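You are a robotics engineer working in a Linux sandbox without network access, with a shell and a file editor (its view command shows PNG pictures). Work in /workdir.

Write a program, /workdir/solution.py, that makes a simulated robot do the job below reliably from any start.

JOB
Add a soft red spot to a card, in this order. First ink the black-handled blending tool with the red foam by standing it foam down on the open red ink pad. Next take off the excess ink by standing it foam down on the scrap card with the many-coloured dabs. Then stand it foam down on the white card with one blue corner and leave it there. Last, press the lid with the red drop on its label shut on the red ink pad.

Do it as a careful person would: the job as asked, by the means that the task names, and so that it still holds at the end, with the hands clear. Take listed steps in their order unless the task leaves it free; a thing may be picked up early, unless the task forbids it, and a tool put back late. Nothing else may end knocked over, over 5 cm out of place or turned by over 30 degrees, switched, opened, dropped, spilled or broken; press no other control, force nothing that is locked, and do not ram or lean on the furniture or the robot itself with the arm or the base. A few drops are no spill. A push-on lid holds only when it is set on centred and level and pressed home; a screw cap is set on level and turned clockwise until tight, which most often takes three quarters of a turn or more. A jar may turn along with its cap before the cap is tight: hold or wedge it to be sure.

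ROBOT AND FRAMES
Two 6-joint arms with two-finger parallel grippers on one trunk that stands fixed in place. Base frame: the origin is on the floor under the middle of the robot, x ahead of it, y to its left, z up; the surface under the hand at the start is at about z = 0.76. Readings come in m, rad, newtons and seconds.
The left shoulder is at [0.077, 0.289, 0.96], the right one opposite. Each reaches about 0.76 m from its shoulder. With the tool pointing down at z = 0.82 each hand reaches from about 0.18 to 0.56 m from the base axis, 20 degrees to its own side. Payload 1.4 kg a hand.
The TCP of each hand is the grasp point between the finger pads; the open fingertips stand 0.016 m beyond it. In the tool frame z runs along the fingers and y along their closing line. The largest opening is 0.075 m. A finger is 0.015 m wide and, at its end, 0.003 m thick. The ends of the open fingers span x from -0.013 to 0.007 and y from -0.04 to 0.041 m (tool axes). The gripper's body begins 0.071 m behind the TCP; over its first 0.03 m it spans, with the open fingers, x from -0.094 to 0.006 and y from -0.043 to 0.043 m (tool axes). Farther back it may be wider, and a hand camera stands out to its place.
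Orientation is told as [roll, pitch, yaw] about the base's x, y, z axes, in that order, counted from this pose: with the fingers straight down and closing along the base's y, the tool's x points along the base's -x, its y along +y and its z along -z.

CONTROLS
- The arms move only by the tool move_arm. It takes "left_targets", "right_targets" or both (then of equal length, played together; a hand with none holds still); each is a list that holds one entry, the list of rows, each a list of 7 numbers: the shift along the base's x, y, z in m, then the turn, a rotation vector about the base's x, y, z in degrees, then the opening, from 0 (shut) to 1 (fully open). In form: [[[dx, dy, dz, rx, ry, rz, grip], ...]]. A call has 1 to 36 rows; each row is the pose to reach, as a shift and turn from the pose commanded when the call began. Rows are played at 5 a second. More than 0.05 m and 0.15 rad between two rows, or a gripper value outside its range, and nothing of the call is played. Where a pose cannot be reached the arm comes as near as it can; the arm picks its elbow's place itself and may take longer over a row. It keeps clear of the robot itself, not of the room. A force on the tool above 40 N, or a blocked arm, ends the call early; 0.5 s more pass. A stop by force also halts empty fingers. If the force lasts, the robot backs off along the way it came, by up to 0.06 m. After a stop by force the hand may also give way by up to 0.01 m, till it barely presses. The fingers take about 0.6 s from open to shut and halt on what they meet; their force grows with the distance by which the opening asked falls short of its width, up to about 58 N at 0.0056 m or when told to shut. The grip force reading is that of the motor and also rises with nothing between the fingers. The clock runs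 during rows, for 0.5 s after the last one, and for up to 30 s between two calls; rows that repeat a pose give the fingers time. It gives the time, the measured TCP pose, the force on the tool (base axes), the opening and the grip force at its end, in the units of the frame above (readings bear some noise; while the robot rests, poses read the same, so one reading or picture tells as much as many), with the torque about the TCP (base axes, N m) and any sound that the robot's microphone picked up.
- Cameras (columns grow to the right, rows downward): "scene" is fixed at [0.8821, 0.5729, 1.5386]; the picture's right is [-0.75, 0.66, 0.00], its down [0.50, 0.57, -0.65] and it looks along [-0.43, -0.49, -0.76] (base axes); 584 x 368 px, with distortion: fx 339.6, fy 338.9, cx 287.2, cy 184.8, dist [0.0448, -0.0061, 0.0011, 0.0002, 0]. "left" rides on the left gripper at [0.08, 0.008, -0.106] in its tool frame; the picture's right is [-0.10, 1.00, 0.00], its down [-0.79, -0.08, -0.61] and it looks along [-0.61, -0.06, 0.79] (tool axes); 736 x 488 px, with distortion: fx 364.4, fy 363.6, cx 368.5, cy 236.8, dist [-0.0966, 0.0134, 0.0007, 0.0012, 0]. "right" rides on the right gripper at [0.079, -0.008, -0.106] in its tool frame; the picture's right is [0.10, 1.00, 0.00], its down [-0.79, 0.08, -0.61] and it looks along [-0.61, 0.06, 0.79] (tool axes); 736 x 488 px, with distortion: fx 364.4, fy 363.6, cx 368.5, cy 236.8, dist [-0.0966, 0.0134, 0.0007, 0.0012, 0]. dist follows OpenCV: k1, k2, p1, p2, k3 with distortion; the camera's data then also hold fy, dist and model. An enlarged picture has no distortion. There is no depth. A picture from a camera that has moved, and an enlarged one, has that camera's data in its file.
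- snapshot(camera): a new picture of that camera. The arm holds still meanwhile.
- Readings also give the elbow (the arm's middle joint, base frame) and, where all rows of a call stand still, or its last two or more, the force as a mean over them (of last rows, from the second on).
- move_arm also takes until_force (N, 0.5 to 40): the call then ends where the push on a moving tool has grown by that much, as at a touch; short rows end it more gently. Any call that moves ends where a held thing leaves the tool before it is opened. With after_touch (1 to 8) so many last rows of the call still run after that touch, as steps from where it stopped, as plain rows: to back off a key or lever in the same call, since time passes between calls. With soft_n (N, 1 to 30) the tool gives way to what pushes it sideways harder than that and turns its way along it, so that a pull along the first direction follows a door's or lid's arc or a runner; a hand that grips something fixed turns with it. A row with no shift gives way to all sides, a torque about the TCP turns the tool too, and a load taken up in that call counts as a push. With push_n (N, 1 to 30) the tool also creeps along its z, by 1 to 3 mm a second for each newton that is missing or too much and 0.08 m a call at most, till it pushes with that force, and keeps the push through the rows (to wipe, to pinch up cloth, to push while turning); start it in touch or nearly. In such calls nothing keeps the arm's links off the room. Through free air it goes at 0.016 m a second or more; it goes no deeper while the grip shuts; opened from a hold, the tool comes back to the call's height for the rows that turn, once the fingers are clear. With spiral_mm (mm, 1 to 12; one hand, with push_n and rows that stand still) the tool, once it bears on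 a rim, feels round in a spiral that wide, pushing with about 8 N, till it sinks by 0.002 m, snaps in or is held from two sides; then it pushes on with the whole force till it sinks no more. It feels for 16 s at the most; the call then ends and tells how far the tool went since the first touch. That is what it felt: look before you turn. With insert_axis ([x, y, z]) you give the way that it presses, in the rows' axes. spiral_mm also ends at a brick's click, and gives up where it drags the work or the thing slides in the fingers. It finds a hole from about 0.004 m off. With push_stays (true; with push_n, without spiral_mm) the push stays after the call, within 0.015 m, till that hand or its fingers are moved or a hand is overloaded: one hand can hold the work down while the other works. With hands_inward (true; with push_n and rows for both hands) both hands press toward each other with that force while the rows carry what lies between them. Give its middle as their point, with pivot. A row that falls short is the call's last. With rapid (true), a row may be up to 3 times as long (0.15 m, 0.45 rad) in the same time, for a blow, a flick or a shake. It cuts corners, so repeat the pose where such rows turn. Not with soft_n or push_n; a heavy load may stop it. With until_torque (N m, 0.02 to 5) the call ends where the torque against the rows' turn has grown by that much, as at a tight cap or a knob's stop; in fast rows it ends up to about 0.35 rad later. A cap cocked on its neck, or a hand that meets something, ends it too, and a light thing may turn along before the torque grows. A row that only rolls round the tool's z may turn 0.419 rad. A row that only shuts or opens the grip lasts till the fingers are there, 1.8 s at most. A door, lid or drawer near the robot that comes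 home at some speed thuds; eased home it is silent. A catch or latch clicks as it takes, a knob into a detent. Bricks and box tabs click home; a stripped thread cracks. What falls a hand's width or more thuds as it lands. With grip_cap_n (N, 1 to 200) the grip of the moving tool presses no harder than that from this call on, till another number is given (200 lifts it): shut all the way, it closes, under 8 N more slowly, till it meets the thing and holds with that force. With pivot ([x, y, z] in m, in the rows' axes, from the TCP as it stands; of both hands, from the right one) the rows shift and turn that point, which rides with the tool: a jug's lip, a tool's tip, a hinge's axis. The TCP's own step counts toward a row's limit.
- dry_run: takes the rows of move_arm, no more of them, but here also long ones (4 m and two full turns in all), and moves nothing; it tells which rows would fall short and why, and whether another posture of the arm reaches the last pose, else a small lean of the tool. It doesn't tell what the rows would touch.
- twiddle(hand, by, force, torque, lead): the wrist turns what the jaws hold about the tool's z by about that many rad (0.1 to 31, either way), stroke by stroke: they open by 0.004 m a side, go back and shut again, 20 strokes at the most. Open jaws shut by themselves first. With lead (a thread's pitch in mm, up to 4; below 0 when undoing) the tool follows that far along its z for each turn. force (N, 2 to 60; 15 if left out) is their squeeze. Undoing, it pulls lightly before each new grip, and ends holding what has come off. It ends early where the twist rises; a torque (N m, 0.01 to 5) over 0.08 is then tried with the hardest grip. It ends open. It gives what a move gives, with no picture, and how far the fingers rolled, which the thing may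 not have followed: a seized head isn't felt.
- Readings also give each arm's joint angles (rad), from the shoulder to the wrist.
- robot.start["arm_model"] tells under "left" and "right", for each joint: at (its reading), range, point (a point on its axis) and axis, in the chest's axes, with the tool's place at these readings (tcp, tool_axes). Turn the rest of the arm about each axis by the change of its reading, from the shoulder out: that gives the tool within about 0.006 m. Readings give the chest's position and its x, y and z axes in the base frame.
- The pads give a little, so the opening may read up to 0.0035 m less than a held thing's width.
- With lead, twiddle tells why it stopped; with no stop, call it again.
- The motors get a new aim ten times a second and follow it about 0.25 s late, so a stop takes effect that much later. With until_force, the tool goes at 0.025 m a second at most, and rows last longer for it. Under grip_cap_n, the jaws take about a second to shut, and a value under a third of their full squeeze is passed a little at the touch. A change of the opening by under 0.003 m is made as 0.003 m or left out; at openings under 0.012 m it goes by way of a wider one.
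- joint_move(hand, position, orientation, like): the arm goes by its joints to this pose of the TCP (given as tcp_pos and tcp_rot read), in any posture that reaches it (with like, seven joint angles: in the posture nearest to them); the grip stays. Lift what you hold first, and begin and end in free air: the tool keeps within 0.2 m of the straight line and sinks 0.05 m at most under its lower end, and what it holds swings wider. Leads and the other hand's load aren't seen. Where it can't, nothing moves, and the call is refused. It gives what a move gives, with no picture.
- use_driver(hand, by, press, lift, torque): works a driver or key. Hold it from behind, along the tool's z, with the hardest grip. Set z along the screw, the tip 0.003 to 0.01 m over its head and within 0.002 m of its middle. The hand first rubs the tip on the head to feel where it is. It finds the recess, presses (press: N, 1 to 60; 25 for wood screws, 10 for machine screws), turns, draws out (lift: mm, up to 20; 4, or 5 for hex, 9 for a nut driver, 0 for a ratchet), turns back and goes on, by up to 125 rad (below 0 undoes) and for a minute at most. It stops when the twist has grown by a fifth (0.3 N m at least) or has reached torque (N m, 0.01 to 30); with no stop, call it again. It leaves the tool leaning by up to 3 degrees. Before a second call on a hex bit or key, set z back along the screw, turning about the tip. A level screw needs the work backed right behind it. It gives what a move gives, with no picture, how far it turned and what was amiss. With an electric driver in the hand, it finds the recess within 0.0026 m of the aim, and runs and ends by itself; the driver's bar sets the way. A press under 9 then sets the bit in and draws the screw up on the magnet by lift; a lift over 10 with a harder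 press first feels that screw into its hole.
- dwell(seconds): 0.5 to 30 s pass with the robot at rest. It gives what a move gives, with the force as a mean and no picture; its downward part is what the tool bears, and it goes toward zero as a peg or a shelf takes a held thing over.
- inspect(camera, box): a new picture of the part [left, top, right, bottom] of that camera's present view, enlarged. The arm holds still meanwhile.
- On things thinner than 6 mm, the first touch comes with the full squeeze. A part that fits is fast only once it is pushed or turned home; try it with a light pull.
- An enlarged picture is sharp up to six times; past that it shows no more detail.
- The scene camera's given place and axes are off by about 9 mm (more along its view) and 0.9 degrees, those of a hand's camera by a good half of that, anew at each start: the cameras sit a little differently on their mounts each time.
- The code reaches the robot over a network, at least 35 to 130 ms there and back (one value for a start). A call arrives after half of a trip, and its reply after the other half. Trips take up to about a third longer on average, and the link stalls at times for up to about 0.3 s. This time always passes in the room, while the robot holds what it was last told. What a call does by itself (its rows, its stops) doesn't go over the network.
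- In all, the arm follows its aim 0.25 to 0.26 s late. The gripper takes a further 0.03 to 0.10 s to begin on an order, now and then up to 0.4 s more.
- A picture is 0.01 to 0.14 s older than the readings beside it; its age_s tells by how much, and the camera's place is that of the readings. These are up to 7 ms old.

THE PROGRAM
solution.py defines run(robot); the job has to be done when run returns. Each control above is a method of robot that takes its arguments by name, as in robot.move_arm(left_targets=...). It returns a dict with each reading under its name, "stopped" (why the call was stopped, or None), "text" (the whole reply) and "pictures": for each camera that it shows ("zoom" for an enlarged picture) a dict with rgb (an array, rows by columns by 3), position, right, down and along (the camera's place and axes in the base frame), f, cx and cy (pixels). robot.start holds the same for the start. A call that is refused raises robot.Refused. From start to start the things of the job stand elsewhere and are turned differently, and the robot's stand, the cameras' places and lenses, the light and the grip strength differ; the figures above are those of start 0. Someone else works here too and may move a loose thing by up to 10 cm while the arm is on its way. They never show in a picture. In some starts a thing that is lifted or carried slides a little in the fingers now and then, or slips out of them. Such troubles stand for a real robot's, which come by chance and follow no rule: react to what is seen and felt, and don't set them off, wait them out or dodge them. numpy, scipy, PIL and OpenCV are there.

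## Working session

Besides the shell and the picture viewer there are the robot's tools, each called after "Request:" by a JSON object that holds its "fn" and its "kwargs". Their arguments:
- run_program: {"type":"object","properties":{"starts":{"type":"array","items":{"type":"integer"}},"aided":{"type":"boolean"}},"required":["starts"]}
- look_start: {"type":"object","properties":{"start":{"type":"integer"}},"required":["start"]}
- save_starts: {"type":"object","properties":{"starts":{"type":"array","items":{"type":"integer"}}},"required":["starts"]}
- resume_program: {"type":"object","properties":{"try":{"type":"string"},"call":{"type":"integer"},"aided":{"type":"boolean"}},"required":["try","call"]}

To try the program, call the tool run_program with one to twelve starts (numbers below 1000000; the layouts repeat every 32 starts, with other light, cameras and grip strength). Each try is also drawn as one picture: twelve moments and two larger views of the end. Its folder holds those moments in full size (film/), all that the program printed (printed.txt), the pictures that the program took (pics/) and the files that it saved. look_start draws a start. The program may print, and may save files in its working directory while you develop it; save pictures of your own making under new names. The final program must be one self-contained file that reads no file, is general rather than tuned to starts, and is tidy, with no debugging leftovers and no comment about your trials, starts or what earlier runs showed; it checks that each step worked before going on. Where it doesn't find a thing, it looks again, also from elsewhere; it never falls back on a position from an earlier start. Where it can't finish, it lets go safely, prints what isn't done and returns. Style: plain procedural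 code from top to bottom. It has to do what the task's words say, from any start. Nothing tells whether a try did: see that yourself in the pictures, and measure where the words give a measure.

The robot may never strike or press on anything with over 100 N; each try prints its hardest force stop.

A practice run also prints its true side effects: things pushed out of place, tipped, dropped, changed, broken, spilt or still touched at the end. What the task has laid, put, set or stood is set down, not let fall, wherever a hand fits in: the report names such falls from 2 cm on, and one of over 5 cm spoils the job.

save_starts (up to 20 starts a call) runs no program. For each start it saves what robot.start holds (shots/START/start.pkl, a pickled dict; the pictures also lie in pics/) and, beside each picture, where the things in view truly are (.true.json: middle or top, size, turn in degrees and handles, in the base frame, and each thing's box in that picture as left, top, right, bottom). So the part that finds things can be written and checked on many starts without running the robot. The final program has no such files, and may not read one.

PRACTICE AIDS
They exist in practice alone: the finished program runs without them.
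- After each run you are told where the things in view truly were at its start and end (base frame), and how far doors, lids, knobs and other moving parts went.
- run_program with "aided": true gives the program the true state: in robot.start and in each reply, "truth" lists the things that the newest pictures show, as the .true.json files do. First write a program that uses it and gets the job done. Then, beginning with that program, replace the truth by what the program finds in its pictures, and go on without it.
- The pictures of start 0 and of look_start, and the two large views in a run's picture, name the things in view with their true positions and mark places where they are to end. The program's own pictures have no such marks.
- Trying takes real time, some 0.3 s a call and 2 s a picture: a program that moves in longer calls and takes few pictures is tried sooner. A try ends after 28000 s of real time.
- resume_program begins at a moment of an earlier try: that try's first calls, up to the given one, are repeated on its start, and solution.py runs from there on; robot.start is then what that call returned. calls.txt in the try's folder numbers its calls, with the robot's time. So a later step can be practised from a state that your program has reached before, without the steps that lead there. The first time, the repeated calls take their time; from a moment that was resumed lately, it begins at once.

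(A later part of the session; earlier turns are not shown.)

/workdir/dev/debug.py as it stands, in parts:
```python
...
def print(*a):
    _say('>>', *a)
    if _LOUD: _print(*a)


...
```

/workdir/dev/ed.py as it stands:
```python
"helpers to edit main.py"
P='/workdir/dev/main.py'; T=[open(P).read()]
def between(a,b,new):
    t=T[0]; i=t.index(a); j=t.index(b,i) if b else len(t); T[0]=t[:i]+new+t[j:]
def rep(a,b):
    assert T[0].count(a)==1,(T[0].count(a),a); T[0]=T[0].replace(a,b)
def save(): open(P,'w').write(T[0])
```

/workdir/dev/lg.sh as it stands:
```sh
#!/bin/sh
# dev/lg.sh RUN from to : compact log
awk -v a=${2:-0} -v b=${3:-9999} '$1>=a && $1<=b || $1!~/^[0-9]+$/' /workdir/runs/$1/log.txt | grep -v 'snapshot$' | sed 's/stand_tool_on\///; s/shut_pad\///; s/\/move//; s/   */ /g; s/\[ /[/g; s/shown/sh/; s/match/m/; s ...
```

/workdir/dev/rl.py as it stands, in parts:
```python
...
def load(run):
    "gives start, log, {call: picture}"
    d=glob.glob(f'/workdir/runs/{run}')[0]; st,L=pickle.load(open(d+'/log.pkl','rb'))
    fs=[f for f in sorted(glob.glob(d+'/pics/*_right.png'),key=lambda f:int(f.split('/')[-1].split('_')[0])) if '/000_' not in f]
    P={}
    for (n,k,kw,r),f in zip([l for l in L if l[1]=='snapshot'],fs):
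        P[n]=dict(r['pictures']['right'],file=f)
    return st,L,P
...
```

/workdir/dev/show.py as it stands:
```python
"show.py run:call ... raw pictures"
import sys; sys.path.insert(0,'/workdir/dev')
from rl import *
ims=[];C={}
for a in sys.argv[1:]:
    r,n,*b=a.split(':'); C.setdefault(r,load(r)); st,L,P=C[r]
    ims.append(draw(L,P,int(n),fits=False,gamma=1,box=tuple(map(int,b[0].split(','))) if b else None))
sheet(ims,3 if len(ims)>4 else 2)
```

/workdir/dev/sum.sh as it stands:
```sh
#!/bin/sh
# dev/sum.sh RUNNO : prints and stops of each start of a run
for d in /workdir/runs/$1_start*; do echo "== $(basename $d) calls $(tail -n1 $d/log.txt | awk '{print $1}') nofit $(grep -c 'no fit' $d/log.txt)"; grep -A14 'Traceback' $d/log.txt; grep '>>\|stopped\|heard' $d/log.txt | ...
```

Request:
{"fn": "run_program", "kwargs": {"starts": [6,7,9,10,11,12], "aided": true}}

```text
start 6: the program ran to its end; ended at 185 s after 157 calls; force stops 0; side effects: none; picture: runs/013_start6/film.png
truly, at the start (base frame, m): blending tool for red ink middle [0.438, -0.363, 0.802], turned 10.0 degrees; red ink pad middle [0.386, -0.246, 0.768], turned -98.0 degrees; scrap card with trial dabs middle [0.5, -0.46, 0.761], its own corners [[0.423, -0.416, 0.76], [0.438, -0.523, 0.76], [0.577, -0.504, 0.76], [0.562, -0.397, 0.76]], 100% lying open; white card with a blue corner middle [0.589, -0.223, 0.761], its own corners [[0.52, -0.169, 0.76], [0.519, -0.277, 0.76], [0.659, -0.278, 0.76], [0.659, -0.17, 0.76]], 100% lying open; red ink pad lid middle [0.42, -0.06, 0.767], turned -90.0 degrees; red foam pad middle [0.438, -0.363, 0.763], turned 10.0 degrees; blue ink pad middle [0.595, -0.092, 0.768], turned -59.0 degrees; ink roller middle [0.567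, -0.67, 0.767], turned -90.0 degrees; cream card middle [0.57, 0.265, 0.761], its own corners [[0.502, 0.321, 0.76], [0.498, 0.213, 0.76], [0.638, 0.209, 0.76], [0.642, 0.317, 0.76]], 100% lying open
truly, at the end (base frame, m): blending tool for red ink middle [0.593, -0.222, 0.803], turned 29.0 degrees; red ink pad middle [0.398, -0.243, 0.768], turned -99.0 degrees; scrap card with trial dabs middle [0.5, -0.46, 0.761], its own corners [[0.423, -0.416, 0.76], [0.438, -0.523, 0.76], [0.576, -0.504, 0.76], [0.561, -0.397, 0.76]], 100% lying open; white card with a blue corner middle [0.59, -0.223, 0.76], its own corners [[0.52, -0.169, 0.76], [0.52, -0.277, 0.76], [0.659, -0.278, 0.76], [0.66, -0.17, 0.76]], 100% lying open; red ink pad lid middle [0.398, -0.243, 0.772], turned -99.0 degrees; red foam pad middle [0.593, -0.222, 0.764], turned 29.0 degrees; blending tool for blue ink middle [0.603, -0.306, 0.773], turned -84.0 degrees; blue foam pad middle [0.642, -0.301, 0.779], turned -84.0 degrees; blue ink pad middle [0.595, -0.092, 0.768], turned -59.0 degrees; stamping platform lid middle [0.578, 0.48, 0.773], turned to -0.5 degrees (shut 0.0, open 171.0); stamping platform middle [0.581, 0.48, 0.769], turned -90.0 degrees; cream card middle [0.57, 0.265, 0.761], its own corners [[0.502, 0.321, 0.76], [0.498, 0.213, 0.76], [0.638, 0.209, 0.76], [0.642, 0.317, 0.76]], 100% lying open; blue ink pad lid middle [0.684, -0.049, 0.767], turned -64.0 degrees
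truly, parts that move: stamping platform lid turns from 0 (shut) to 171 (open) degrees: -0.5 at the start, -0.5 to -0.5 on the way, -0.5 at the end; rubber roller turns from 0 (shut) to 360 (open) degrees: 1.8 at the start, 1.8 to 1.8 on the way, 1.8 at the end; heat tool switch turns from -12 (shut) to 12 (open) degrees: -12 at the start, -12 to -12 on the way, -12 at the end

start 7: the program ran to its end; ended at 194 s after 157 calls; force stops 0; side effects: none; picture: runs/013_start7/film.png
truly, at the start (base frame, m): blending tool for red ink middle [0.502, -0.434, 0.802], turned 150.0 degrees; red ink pad middle [0.322, -0.272, 0.768], turned 34.0 degrees; scrap card with trial dabs middle [0.45, -0.51, 0.761], its own corners [[0.373, -0.466, 0.76], [0.388, -0.573, 0.76], [0.527, -0.554, 0.76], [0.512, -0.447, 0.76]], 100% lying open; white card with a blue corner middle [0.539, -0.274, 0.761], its own corners [[0.469, -0.219, 0.76], [0.469, -0.327, 0.76], [0.609, -0.328, 0.76], [0.609, -0.22, 0.76]], 100% lying open; red ink pad lid middle [0.37, -0.11, 0.767], turned -90.0 degrees; ink roller middle [0.517, -0.72, 0.767], turned -90.0 degrees; blue ink pad middle [0.545, -0.142, 0.768], turned -59.0 degrees; cream card middle [0.52, 0.215, 0.761], its own corners [[0.452, 0.271, 0.76], [0.448, 0.163, 0.76], [0.588, 0.158, 0.76], [0.592, 0.266, 0.76]], 100% lying open; red foam pad middle [0.502, -0.434, 0.763], turned 150.0 degrees; rubber roller middle [0.584, -0.72, 0.776], turned to 1.8 degrees (shut 0.0, open 360.0); blue ink pad lid middle [0.634, -0.099, 0.767], turned -64.0 degrees; craft heat tool middle [0.546, -0.835, 0.785], turned -90.0 degrees; white gift tag blank middle [0.685, 0.08, 0.761], its own corners [[0.646, 0.111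, 0.76], [0.64, 0.057, 0.76], [0.724, 0.049, 0.76], [0.73, 0.102, 0.76]], 100% lying open
truly, at the end (base frame, m): blending tool for red ink middle [0.541, -0.273, 0.803], turned 173.0 degrees; red ink pad middle [0.331, -0.273, 0.768], turned 35.0 degrees; scrap card with trial dabs middle [0.45, -0.511, 0.761], its own corners [[0.374, -0.466, 0.76], [0.388, -0.573, 0.76], [0.526, -0.555, 0.76], [0.512, -0.448, 0.76]], 100% lying open; white card with a blue corner middle [0.539, -0.273, 0.76], its own corners [[0.47, -0.219, 0.76], [0.469, -0.327, 0.76], [0.609, -0.328, 0.76], [0.61, -0.22, 0.76]], 100% lying open; red ink pad lid middle [0.331, -0.273, 0.772], turned -146.0 degrees; red foam pad middle [0.541, -0.273, 0.764], turned 173.0 degrees; blending tool for blue ink middle [0.553, -0.356, 0.773], turned -84.0 degrees; blue ink pad middle [0.545, -0.142, 0.768], turned -59.0 degrees; blue foam pad middle [0.591, -0.351, 0.779], turned -84.0 degrees; stamping platform lid middle [0.528, 0.43, 0.773], turned to -0.5 degrees (shut 0.0, open 171.0); stamping platform middle [0.531, 0.43, 0.769], turned -90.0 degrees; blue ink pad lid middle [0.634, -0.099, 0.767], turned -64.0 degrees; cream card middle [0.52, 0.215, 0.761], its own corners [[0.452, 0.271, 0.76], [0.448, 0.163, 0.76], [0.588, 0.158, 0.76], [0.592, 0.266, 0.76]], 100% lying open; teal ink pad lid middle [0.75, -0.29, 0.772], turned -87.0 degrees; teal ink pad middle [0.75, -0.29, 0.768], turned -87.0 degrees; yellow ink pad lid middle [0.754, -0.168, 0.772], turned -97.0 degrees
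truly, parts that move: rubber roller turns from 0 (shut) to 360 (open) degrees: 1.8 at the start, 1.8 to 1.8 on the way, 1.8 at the end; stamping platform lid turns from 0 (shut) to 171 (open) degrees: -0.5 at the start, -0.5 to -0.5 on the way, -0.5 at the end; heat tool switch turns from -12 (shut) to 12 (open) degrees: -12 at the start, -12 to -12 on the way, -12 at the end

start 9: the program ran to its end; ended at 188 s after 157 calls; force stops 0; side effects: none; picture: runs/013_start9/film.png
truly, at the start (base frame, m): blending tool for red ink middle [0.46, -0.312, 0.802], turned 5.0 degrees; red ink pad middle [0.323, -0.13, 0.768], turned 108.0 degrees; scrap card with trial dabs middle [0.45, -0.41, 0.761], its own corners [[0.373, -0.366, 0.76], [0.388, -0.473, 0.76], [0.527, -0.454, 0.76], [0.512, -0.347, 0.76]], 100% lying open; white card with a blue corner middle [0.539, -0.174, 0.761], its own corners [[0.469, -0.119, 0.76], [0.469, -0.227, 0.76], [0.609, -0.228, 0.76], [0.609, -0.12, 0.76]], 100% lying open; red foam pad middle [0.46, -0.312, 0.763], turned 5.0 degrees; red ink pad lid middle [0.37, -0.01, 0.767], turned -90.0 degrees; blending tool for blue ink middle [0.553, -0.256, 0.773], turned -84.0 degrees; blue foam pad middle [0.591, -0.251, 0.779], turned -84.0 degrees; blue ink pad middle [0.545, -0.042, 0.768], turned -59.0 degrees; cream card middle [0.52, 0.315, 0.761], its own corners [[0.452, 0.371, 0.76], [0.448, 0.263, 0.76], [0.588, 0.258, 0.76], [0.592, 0.366, 0.76]], 100% lying open; blue ink pad lid middle [0.634, 0.001, 0.767], turned -64.0 degrees; teal ink pad lid middle [0.75, -0.19, 0.772], turned -87.0 degrees; black ink pad lid middle [0.754, -0.315, 0.772], turned -106.0 degrees; teal ink pad middle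 [0.75, -0.19, 0.768], turned -87.0 degrees; black ink pad middle [0.754, -0.315, 0.768], turned -106.0 degrees; white gift tag blank middle [0.685, 0.18, 0.761], its own corners [[0.646, 0.211, 0.76], [0.64, 0.157, 0.76], [0.724, 0.149, 0.76], [0.73, 0.202, 0.76]], 100% lying open
truly, at the end (base frame, m): blending tool for red ink middle [0.54, -0.171, 0.803], turned 22.0 degrees; red ink pad middle [0.332, -0.136, 0.768], turned 106.0 degrees; scrap card with trial dabs middle [0.448, -0.409, 0.761], its own corners [[0.373, -0.364, 0.76], [0.385, -0.471, 0.76], [0.524, -0.455, 0.76], [0.511, -0.347, 0.76]], 100% lying open; white card with a blue corner middle [0.54, -0.173, 0.76], its own corners [[0.47, -0.119, 0.76], [0.47, -0.227, 0.76], [0.609, -0.227, 0.76], [0.61, -0.119, 0.76]], 100% lying open; red ink pad lid middle [0.332, -0.136, 0.772], turned -73.0 degrees; blending tool for blue ink middle [0.553, -0.256, 0.773], turned -84.0 degrees; red foam pad middle [0.54, -0.171, 0.764], turned 22.0 degrees; blue foam pad middle [0.591, -0.251, 0.779], turned -84.0 degrees; cream card middle [0.52, 0.315, 0.761], its own corners [[0.452, 0.371, 0.76], [0.448, 0.263, 0.76], [0.588, 0.258, 0.76], [0.592, 0.366, 0.76]], 100% lying open; stamping platform lid middle [0.528, 0.53, 0.773], turned to -0.5 degrees (shut 0.0, open 171.0); blue ink pad middle [0.545, -0.042, 0.768], turned -59.0 degrees; stamping platform middle [0.531, 0.53, 0.769], turned -90.0 degrees; blue ink pad lid middle [0.634, 0.001, 0.767], turned -64.0 degrees; teal ink pad lid middle [0.75, -0.19, 0.772], turned -87.0 degrees; black ink pad lid middle [0.754, -0.315, 0.772], turned -106.0 degrees; teal ink pad middle [0.75, -0.19, 0.768], turned -87.0 degrees
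truly, parts that move: stamping platform lid turns from 0 (shut) to 171 (open) degrees: -0.5 at the start, -0.5 to -0.5 on the way, -0.5 at the end; rubber roller turns from 0 (shut) to 360 (open) degrees: 1.8 at the start, 1.8 to 1.8 on the way, 1.8 at the end

start 10: the program ran to its end; ended at 187 s after 157 calls; force stops 0; side effects: none; picture: runs/013_start10/film.png
truly, at the start (base frame, m): blending tool for red ink middle [0.425, -0.339, 0.802], turned 178.0 degrees; red ink pad middle [0.329, -0.237, 0.768], turned 50.0 degrees; scrap card with trial dabs middle [0.5, -0.46, 0.761], its own corners [[0.423, -0.416, 0.76], [0.438, -0.523, 0.76], [0.577, -0.504, 0.76], [0.562, -0.397, 0.76]], 100% lying open; white card with a blue corner middle [0.589, -0.224, 0.761], its own corners [[0.519, -0.169, 0.76], [0.519, -0.277, 0.76], [0.659, -0.278, 0.76], [0.659, -0.17, 0.76]], 100% lying open; red foam pad middle [0.425, -0.339, 0.763], turned 178.0 degrees; red ink pad lid middle [0.42, -0.06, 0.767], turned -90.0 degrees; blending tool for blue ink middle [0.603, -0.306, 0.773], turned -84.0 degrees; blue foam pad middle [0.641, -0.301, 0.779], turned -84.0 degrees; blue ink pad middle [0.595, -0.092, 0.768], turned -59.0 degrees; cream card middle [0.57, 0.265, 0.761], its own corners [[0.502, 0.321, 0.76], [0.498, 0.213, 0.76], [0.638, 0.208, 0.76], [0.642, 0.316, 0.76]], 100% lying open; blue ink pad lid middle [0.684, -0.049, 0.767], turned -64.0 degrees
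truly, at the end (base frame, m): blending tool for red ink middle [0.59, -0.224, 0.803], turned -165.0 degrees; red ink pad middle [0.336, -0.235, 0.768], turned 50.0 degrees; scrap card with trial dabs middle [0.499, -0.46, 0.761], its own corners [[0.423, -0.417, 0.76], [0.438, -0.523, 0.76], [0.576, -0.503, 0.76], [0.561, -0.396, 0.76]], 100% lying open; white card with a blue corner middle [0.588, -0.224, 0.76], its own corners [[0.516, -0.172, 0.76], [0.519, -0.28, 0.76], [0.659, -0.276, 0.76], [0.656, -0.168, 0.76]], 100% lying open; red ink pad lid middle [0.336, -0.235, 0.772], turned -131.0 degrees; red foam pad middle [0.59, -0.224, 0.764], turned -165.0 degrees; blending tool for blue ink middle [0.603, -0.306, 0.773], turned -84.0 degrees; blue foam pad middle [0.641, -0.301, 0.779], turned -84.0 degrees; blue ink pad middle [0.595, -0.092, 0.768], turned -59.0 degrees; stamping platform lid middle [0.578, 0.48, 0.773], turned to -0.5 degrees (shut 0.0, open 171.0); stamping platform middle [0.581, 0.48, 0.769], turned -90.0 degrees; cream card middle [0.57, 0.265, 0.761], its own corners [[0.502, 0.321, 0.76], [0.498, 0.213, 0.76], [0.638, 0.208, 0.76], [0.642, 0.316, 0.76]], 100% lying open; blue ink pad lid middle [0.684, -0.049, 0.767], turned -64.0 degrees
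truly, parts that move: stamping platform lid turns from 0 (shut) to 171 (open) degrees: -0.5 at the start, -0.5 to -0.5 on the way, -0.5 at the end; rubber roller turns from 0 (shut) to 360 (open) degrees: 1.8 at the start, 1.8 to 1.8 on the way, 1.8 at the end; heat tool switch turns from -12 (shut) to 12 (open) degrees: -12 at the start, -12 to -12 on the way, -12 at the end

start 11: the program ran to its end; ended at 183 s after 155 calls; force stops 0; side effects: none; picture: runs/013_start11/film.png
truly, at the start (base frame, m): blending tool for red ink middle [0.487, -0.298, 0.802], turned -155.0 degrees; red ink pad middle [0.347, -0.249, 0.768], turned 149.0 degrees; scrap card with trial dabs middle [0.5, -0.46, 0.761], its own corners [[0.423, -0.416, 0.76], [0.438, -0.523, 0.76], [0.577, -0.504, 0.76], [0.562, -0.397, 0.76]], 100% lying open; white card with a blue corner middle [0.589, -0.224, 0.761], its own corners [[0.519, -0.169, 0.76], [0.519, -0.277, 0.76], [0.659, -0.278, 0.76], [0.659, -0.17, 0.76]], 100% lying open; red ink pad lid middle [0.42, -0.06, 0.767], turned -90.0 degrees; blue ink pad middle [0.595, -0.092, 0.768], turned -59.0 degrees; cream card middle [0.57, 0.265, 0.761], its own corners [[0.502, 0.321, 0.76], [0.498, 0.213, 0.76], [0.638, 0.208, 0.76], [0.642, 0.316, 0.76]], 100% lying open; red foam pad middle [0.487, -0.298, 0.763], turned -155.0 degrees; ink roller middle [0.567, -0.67, 0.767], turned -90.0 degrees
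truly, at the end (base frame, m): blending tool for red ink middle [0.588, -0.222, 0.803], turned -146.0 degrees; red ink pad middle [0.355, -0.248, 0.768], turned 148.0 degrees; scrap card with trial dabs middle [0.499, -0.46, 0.761], its own corners [[0.423, -0.416, 0.76], [0.437, -0.523, 0.76], [0.576, -0.504, 0.76], [0.562, -0.397, 0.76]], 100% lying open; white card with a blue corner middle [0.585, -0.224, 0.76], its own corners [[0.512, -0.175, 0.76], [0.519, -0.282, 0.76], [0.658, -0.273, 0.76], [0.651, -0.165, 0.76]], 100% lying open; red ink pad lid middle [0.355, -0.248, 0.772], turned 149.0 degrees; red foam pad middle [0.588, -0.222, 0.764], turned -146.0 degrees; blending tool for blue ink middle [0.603, -0.306, 0.773], turned -84.0 degrees; blue foam pad middle [0.641, -0.301, 0.779], turned -84.0 degrees; blue ink pad middle [0.595, -0.092, 0.768], turned -59.0 degrees; stamping platform lid middle [0.578, 0.48, 0.773], turned to -0.5 degrees (shut 0.0, open 171.0); stamping platform middle [0.581, 0.48, 0.769], turned -90.0 degrees; cream card middle [0.57, 0.265, 0.761], its own corners [[0.502, 0.321, 0.76], [0.498, 0.213, 0.76], [0.638, 0.208, 0.76], [0.642, 0.316, 0.76]], 100% lying open; blue ink pad lid middle [0.684, -0.049, 0.767], turned -64.0 degrees
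truly, parts that move: stamping platform lid turns from 0 (shut) to 171 (open) degrees: -0.5 at the start, -0.5 to -0.5 on the way, -0.5 at the end; rubber roller turns from 0 (shut) to 360 (open) degrees: 1.8 at the start, 1.8 to 1.8 on the way, 1.8 at the end; heat tool switch turns from -12 (shut) to 12 (open) degrees: -12 at the start, -12 to -12 on the way, -12 at the end

start 12: the program ran to its end; ended at 164 s after 182 calls; force stops 0; side effects: none; picture: runs/013_start12/film.png
truly, at the start (base frame, m): blending tool for red ink middle [0.277, -0.368, 0.802], turned 37.0 degrees; red ink pad middle [0.289, -0.203, 0.768], turned 1.0 degrees; scrap card with trial dabs middle [0.45, -0.46, 0.761], its own corners [[0.373, -0.416, 0.76], [0.388, -0.523, 0.76], [0.527, -0.504, 0.76], [0.512, -0.397, 0.76]], 100% lying open; white card with a blue corner middle [0.539, -0.224, 0.761], its own corners [[0.469, -0.169, 0.76], [0.469, -0.277, 0.76], [0.609, -0.278, 0.76], [0.609, -0.17, 0.76]], 100% lying open; red ink pad lid middle [0.37, -0.06, 0.767], turned -90.0 degrees; red foam pad middle [0.277, -0.368, 0.763], turned 37.0 degrees; blue ink pad middle [0.545, -0.092, 0.768], turned -59.0 degrees; blending tool for blue ink middle [0.553, -0.306, 0.773], turned -84.0 degrees; blue foam pad middle [0.591, -0.301, 0.779], turned -84.0 degrees; cream card middle [0.52, 0.265, 0.761], its own corners [[0.452, 0.321, 0.76], [0.448, 0.213, 0.76], [0.588, 0.208, 0.76], [0.592, 0.316, 0.76]], 100% lying open; blue ink pad lid middle [0.634, -0.049, 0.767], turned -64.0 degrees
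truly, at the end (base frame, m): blending tool for red ink middle [0.277, -0.368, 0.802], turned 37.0 degrees; red ink pad middle [0.289, -0.203, 0.768], turned 1.0 degrees; scrap card with trial dabs middle [0.45, -0.46, 0.761], its own corners [[0.373, -0.416, 0.76], [0.388, -0.523, 0.76], [0.527, -0.504, 0.76], [0.512, -0.397, 0.76]], 100% lying open; white card with a blue corner middle [0.539, -0.224, 0.761], its own corners [[0.469, -0.169, 0.76], [0.469, -0.277, 0.76], [0.609, -0.278, 0.76], [0.609, -0.17, 0.76]], 100% lying open; red foam pad middle [0.277, -0.368, 0.763], turned 37.0 degrees; blending tool for blue ink middle [0.553, -0.306, 0.773], turned -84.0 degrees; stamping platform lid middle [0.528, 0.48, 0.773], turned to -0.5 degrees (shut 0.0, open 171.0); blue foam pad middle [0.591, -0.301, 0.779], turned -84.0 degrees; stamping platform middle [0.531, 0.48, 0.769], turned -90.0 degrees; red ink pad lid middle [0.37, -0.06, 0.767], turned -90.0 degrees; cream card middle [0.52, 0.265, 0.761], its own corners [[0.452, 0.321, 0.76], [0.448, 0.213, 0.76], [0.588, 0.208, 0.76], [0.592, 0.316, 0.76]], 100% lying open; ink roller middle [0.517, -0.67, 0.767], turned -90.0 degrees; blue ink pad middle [0.545, -0.092, 0.768], turned -59.0 degrees; rubber roller middle [0.584, -0.67, 0.776], turned to 1.8 degrees (shut 0.0, open 360.0)
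truly, parts that move: stamping platform lid turns from 0 (shut) to 171 (open) degrees: -0.5 at the start, -0.5 to -0.5 on the way, -0.5 at the end; rubber roller turns from 0 (shut) to 360 (open) degrees: 1.8 at the start, 1.8 to 1.8 on the way, 1.8 at the end
```

```bash
cd /workdir; dev/sum.sh 013
```

```text
== 013_start10 calls 157 nofit 5
149 press_lid/push t176 tip [ 340.7 -232.7 15.9] d [0 0 0] F [-0. 1. 25.] gap 20.2 1N push24 heard=snap
157 >> Done: the tool is inked and blotted and stands on the white card; the pad is shut.
== 013_start11 calls 155 nofit 2
147 press_lid/push t172 tip [ 354.4 -247.1 16.4] d [0 0 0] F [-2. -0. 17.] gap 20.2 1N push15 heard=snap
155 >> Done: the tool is inked and blotted and stands on the white card; the pad is shut.
== 013_start12 calls 182 nofit 8
 25 >> Trying again: the hand is blocked.
 56 >> Trying again: the hand is blocked.
 87 >> Trying again: the hand is blocked.
118 >> Trying again: the hand is blocked.
149 >> Trying again: the hand is blocked.
180 >> Trying again: the hand is blocked.
182 >> Not done: ink the tool; blot it on the scrap card; stand it on the white card; shut the ink pad (the tool doesn't stand on the red ink pad).
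== 013_start6 calls 157 nofit 1
148 press_lid/push t172 tip [ 396.9 -236.6 15.2] d [0 0 0] F [-3. 1. 16.] gap 20.1 0N push15 heard=snap
157 >> Done: the tool is inked and blotted and stands on the white card; the pad is shut.
== 013_start7 calls 157 nofit 12
149 press_lid/push t183 tip [ 330.9 -271.8 17.5] d [0 0 0] F [-3. -0. 17.] gap 20.4 0N push15 heard=snap
157 >> Done: the tool is inked and blotted and stands on the white card; the pad is shut.
== 013_start9 calls 157 nofit 6
148 press_lid/push t175 tip [ 328.4 -126.4 15.6] d [0 0 0] F [-3. -0. 17.] gap 19.9 0N push15 heard=snap
157 >> Done: the tool is inked and blotted and stands on the white card; the pad is shut.
```

```bash
cd /workdir
dev/lg.sh 013_start12 10 42; python3 - <<'EOF'
import pickle
st,L=pickle.load(open('/workdir/runs/013_start12/log.pkl','rb'))
for n,k,kw,r in L:
    if k=='move_arm' and n in (14,24,25): print(n,r['text'][-900:]); print([round(a,2) for a in r['right_joint angles']])
    if k=='dry_run' and n<20: print(r['text'])
print(st['arm_model']['right']['range'])
EOF
```

```text
 13 transfer/pick/set_grip t13 tip [330.2 -119.2 238.7] d [0 0 0] F [-3. -2. -2.] gap 52.0 0N 
 14 transfer/pick/hover/travel t15 tip [295.3 -364.7 111.5] d [-42.9 -241.6 -122.5] F [3. 0. 1.] gap 52.0 0N 
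 15 tool [295.9 -367.4 2.3] yaw 6.3 tilt 0.5 sh 1.00 m 0.97 | true [277. -368. 42.] y37.0 t0
 16 transfer/pick/lower t17 tip [294.6 -366.1 85.8] d [2. -4.1 -25. ] F [-1. 1. 1.] gap 52.0 0N 
 17 transfer/pick/lower t18 tip [301.5 -368.2 64. ] d [1.3 -1.3 -25. ] F [-0. -0. 2.] gap 52.0 0N 
 18 transfer/pick/lower t20 tip [296.6 -368.3 40.4] d [-5.4 0.8 -24.6] F [1. 1. 2.] gap 52.0 0N 
 19 tool [296.4 -367. 1.4] yaw 6.4 tilt 1.0 sh 1.00 m 0.95 | true [277. -368. 42.] y37.0 t0
 20 transfer/pick/lower t21 tip [297.2 -366.4 32.4] d [-0.3 1.7 -8. ] F [0. -0. 2.] gap 52.0 0N 
 21 transfer/pick/lower t22 tip [296.4 -366.2 24. ] d [-1. -0.5 -8. ] F [-0. 0. 2.] gap 52.0 0N 
 22 transfer/pick/lower t23 tip [296.9 -367. 16.7] d [-0.3 -0.7 -8. ] F [0. 1. 2.] gap 52.0 0N 
 23 transfer/pick/lower t24 tip [297.1 -366.9 10.9] d [-0.6 0.1 -8. ] F [-1. 0. 9.] gap 52.0 0N 
 24 transfer/pick/lower t25 tip [296.8 -367.6 11.1] d [-0.8 -0.1 -2.5] F [-3. 2. 10.] gap 52.0 0N 
 25 transfer/pick/lower t26 tip [296.8 -367.6 11.1] d [-0.5 0.6 -2.7] F [-3. 2. 10.] gap 52.0 0N 
 25 >> Trying again: the hand is blocked.
 26 transfer/put_back/let_go/rise t28 tip [287.5 -365.4 105.1] d [0. 0. 105.7] F [-0. 2. -2.] gap 52.0 0N 
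 27 tool [295.4 -366.4 1.8] yaw 5.8 tilt 0.5 sh 1.00 m 0.97 | true [277. -368. 42.] y37.0 t0
 27 pad [308. -198.9 -4.7] yaw -178.5 tilt 0.6 sh 0.62 m 0.98 | true [289. -203. 8.] y1.0 t0
 29 transfer/pick/set_grip t30 tip [287.6 -365.5 105.2] d [0 0 0] F [-1. 1. -2.] gap 52.0 0N 
 30 transfer/pick/hover/travel t31 tip [298.5 -368.1 122.8] d [6.1 -0.4 11.4] F [2. -1. 0.] gap 52.0 0N 
 31 transfer/pick/hover/settle t32 tip [296.8 -366.2 110.2] d [-3.1 1.7 -13.9] F [-1. -1. 2.] gap 52.0 0N 
 32 tool [296.3 -365.9 3. ] yaw 8.4 tilt 0.5 sh 1.00 m 0.96 | true [277. -368. 42.] y37.0 t0
 33 transfer/pick/lower t33 tip [298. -365.7 83.8] d [-0.1 0.5 -25. ] F [0. -2. 2.] gap 52.0 0N 
 34 transfer/pick/lower t35 tip [296.1 -364.9 60.7] d [-1.7 -0.1 -25. ] F [-0. -1. 2.] gap 52.0 0N 
 35 transfer/pick/lower t36 tip [297.4 -366.1 39.5] d [0.1 -0.8 -20.7] F [1. 0. 2.] gap 52.0 0N 
 36 tool [297.6 -367.1 1.8] yaw 10.4 tilt 1.0 sh 1.00 m 0.98 | true [277. -368. 42.] y37.0 t0
 37 transfer/pick/lower t37 tip [297.8 -367. 31.3] d [0.2 -0.7 -8. ] F [-1. 0. 1.] gap 52.0 0N 
 38 transfer/pick/lower t38 tip [297.8 -367.1 23.2] d [-0.4 0. -8. ] F [-0. 2. 2.] gap 52.0 0N 
 39 transfer/pick/lower t39 tip [297.8 -367.2 23.2] d [-0.3 0.1 -8. ] F [1. 1. 2.] gap 52.0 0N 
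 40 transfer/pick/lower t40 tip [297.7 -367.2 23.1] d [-0.3 0.1 -8. ] F [1. 0. 2.] gap 52.0 0N 
 41 transfer/pick/lower t41 tip [297.7 -367.2 23.1] d [-0.2 0.1 -8. ] F [1. 0. 2.] gap 52.0 0N 
 42 transfer/pick/lower t42 tip [297.6 -367.2 23.1] d [-0.2 0.1 -8. ] F [1. 0. 2.] gap 52.0 0N 
right hand would fall short: row 2, 3 (row 2: the arm would meet the robot's body; short by 0.021 m and 0.0 rad; another posture of the arm reaches the last pose)
right hand would fall short: row 2, 3 (row 2: the arm would meet the robot's body; short by 0.037 m and 0.0 rad; another posture of the arm reaches the last pose)
every row is in reach
14 time_s: 15.4
left_tcp_pos: [0.2772, 0.4162, 0.9704]
left_tcp_rot: [0.009, -0.012, 0.0]
left_ft_force: [-2.6, -1.7, -1.9]
left_ft_torque: [0.07, -0.01, 0.04]
left_finger_gap: 0.075
left_grip_force: 0.1
left_joint angles: [-0.417, 0.04, 0.0, 1.82, 1.267, 1.574, -0.417]
left_elbow: [0.0881, 0.312, 1.224]
right_tcp_pos: [0.287, -0.3623, 0.8757]
right_tcp_rot: [-0.065, -0.325, -0.271]
right_ft_force: [3.2, 0.5, 0.6]
right_ft_torque: [0.0, 0.04, -0.01]
right_finger_gap: 0.052
right_grip_force: 0.1
right_joint angles: [-0.218, -0.19, 0.0, 2.417, 0.592, 1.653, 0.049]
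right_elbow: [0.0311, -0.2941, 1.2191]
right joints allow a turn about the tool's z of: [2.094, -2.269]
chest position: [0.0001, -0.0, 0.9599]
chest axes: [[1.0, 0.0, 0.0], [0.0, 1.0, 0.0], [0.0, 0.0, 1.0]]
[-0.22, -0.19, 0.0, 2.42, 0.59, 1.65, 0.05]
24 time_s: 25.2
left_tcp_pos: [0.2773, 0.4163, 0.9706]
left_tcp_rot: [0.009, -0.012, 0.0]
left_ft_force: [-2.1, -1.0, -0.9]
left_ft_torque: [0.04, -0.02, 0.05]
left_finger_gap: 0.075
left_grip_force: 0.0
left_joint angles: [-0.417, 0.04, 0.0, 1.819, 1.267, 1.574, -0.417]
left_elbow: [0.0881, 0.312, 1.224]
right_tcp_pos: [0.2866, -0.3659, 0.7756]
right_tcp_rot: [-0.002, -0.264, -0.281]
right_ft_force: [-2.8, 1.9, 10.0]
right_ft_torque: [-0.22, 0.03, -0.03]
right_finger_gap: 0.052
right_grip_force: 0.0
right_joint angles: [-0.281, 0.168, 0.0, 2.567, 0.143, 1.573, 0.0]
right_elbow: [0.121, -0.3181, 1.22]
right joints allow a turn about the tool's z of: [2.094, 0.0]
chest position: [-0.0, 0.0001, 0.9599]
chest axes: [[1.0, 0.0, 0.0001], [0.0, 1.0, -0.0002], [-0.0001, 0.0002, 1.0]]
[-0.28, 0.17, 0.0, 2.57, 0.14, 1.57, 0.0]
25 pos: [0.2773, 0.4164, 0.9706]
left_tcp_rot: [0.009, -0.012, 0.0]
left_ft_force: [-0.7, -1.4, -1.8]
left_ft_torque: [0.1, -0.03, 0.06]
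left_finger_gap: 0.075
left_grip_force: 0.1
left_joint angles: [-0.417, 0.04, 0.0, 1.819, 1.267, 1.574, -0.417]
left_elbow: [0.0881, 0.312, 1.224]
right_tcp_pos: [0.2866, -0.3659, 0.7756]
right_tcp_rot: [-0.002, -0.264, -0.281]
right_ft_force: [-3.4, 1.9, 10.5]
right_ft_torque: [-0.17, 0.06, 0.02]
right_finger_gap: 0.052
right_grip_force: 0.0
right_joint angles: [-0.281, 0.168, 0.0, 2.567, 0.143, 1.573, 0.0]
right_elbow: [0.121, -0.3181, 1.22]
right hand out of reach, approached as far as the arm can: row 1 (row 1: the arm would meet the robot's body; short by 0.003 m and 0.0 rad)
right joints allow a turn about the tool's z of: [2.094, 0.0]
chest position: [-0.0, 0.0001, 0.9599]
chest axes: [[1.0, 0.0, 0.0001], [0.0, 1.0, -0.0002], [-0.0001, 0.0002, 1.0]]
[-0.28, 0.17, 0.0, 2.57, 0.14, 1.57, 0.0]
[[-2.58309, 3.01942], [-1.53589, 2.05949], [0.0, 0.0], [0.03491, 3.05433], [-1.53589, 1.53589], [0.03491, 3.10669], [-2.05949, 2.05949]]
```

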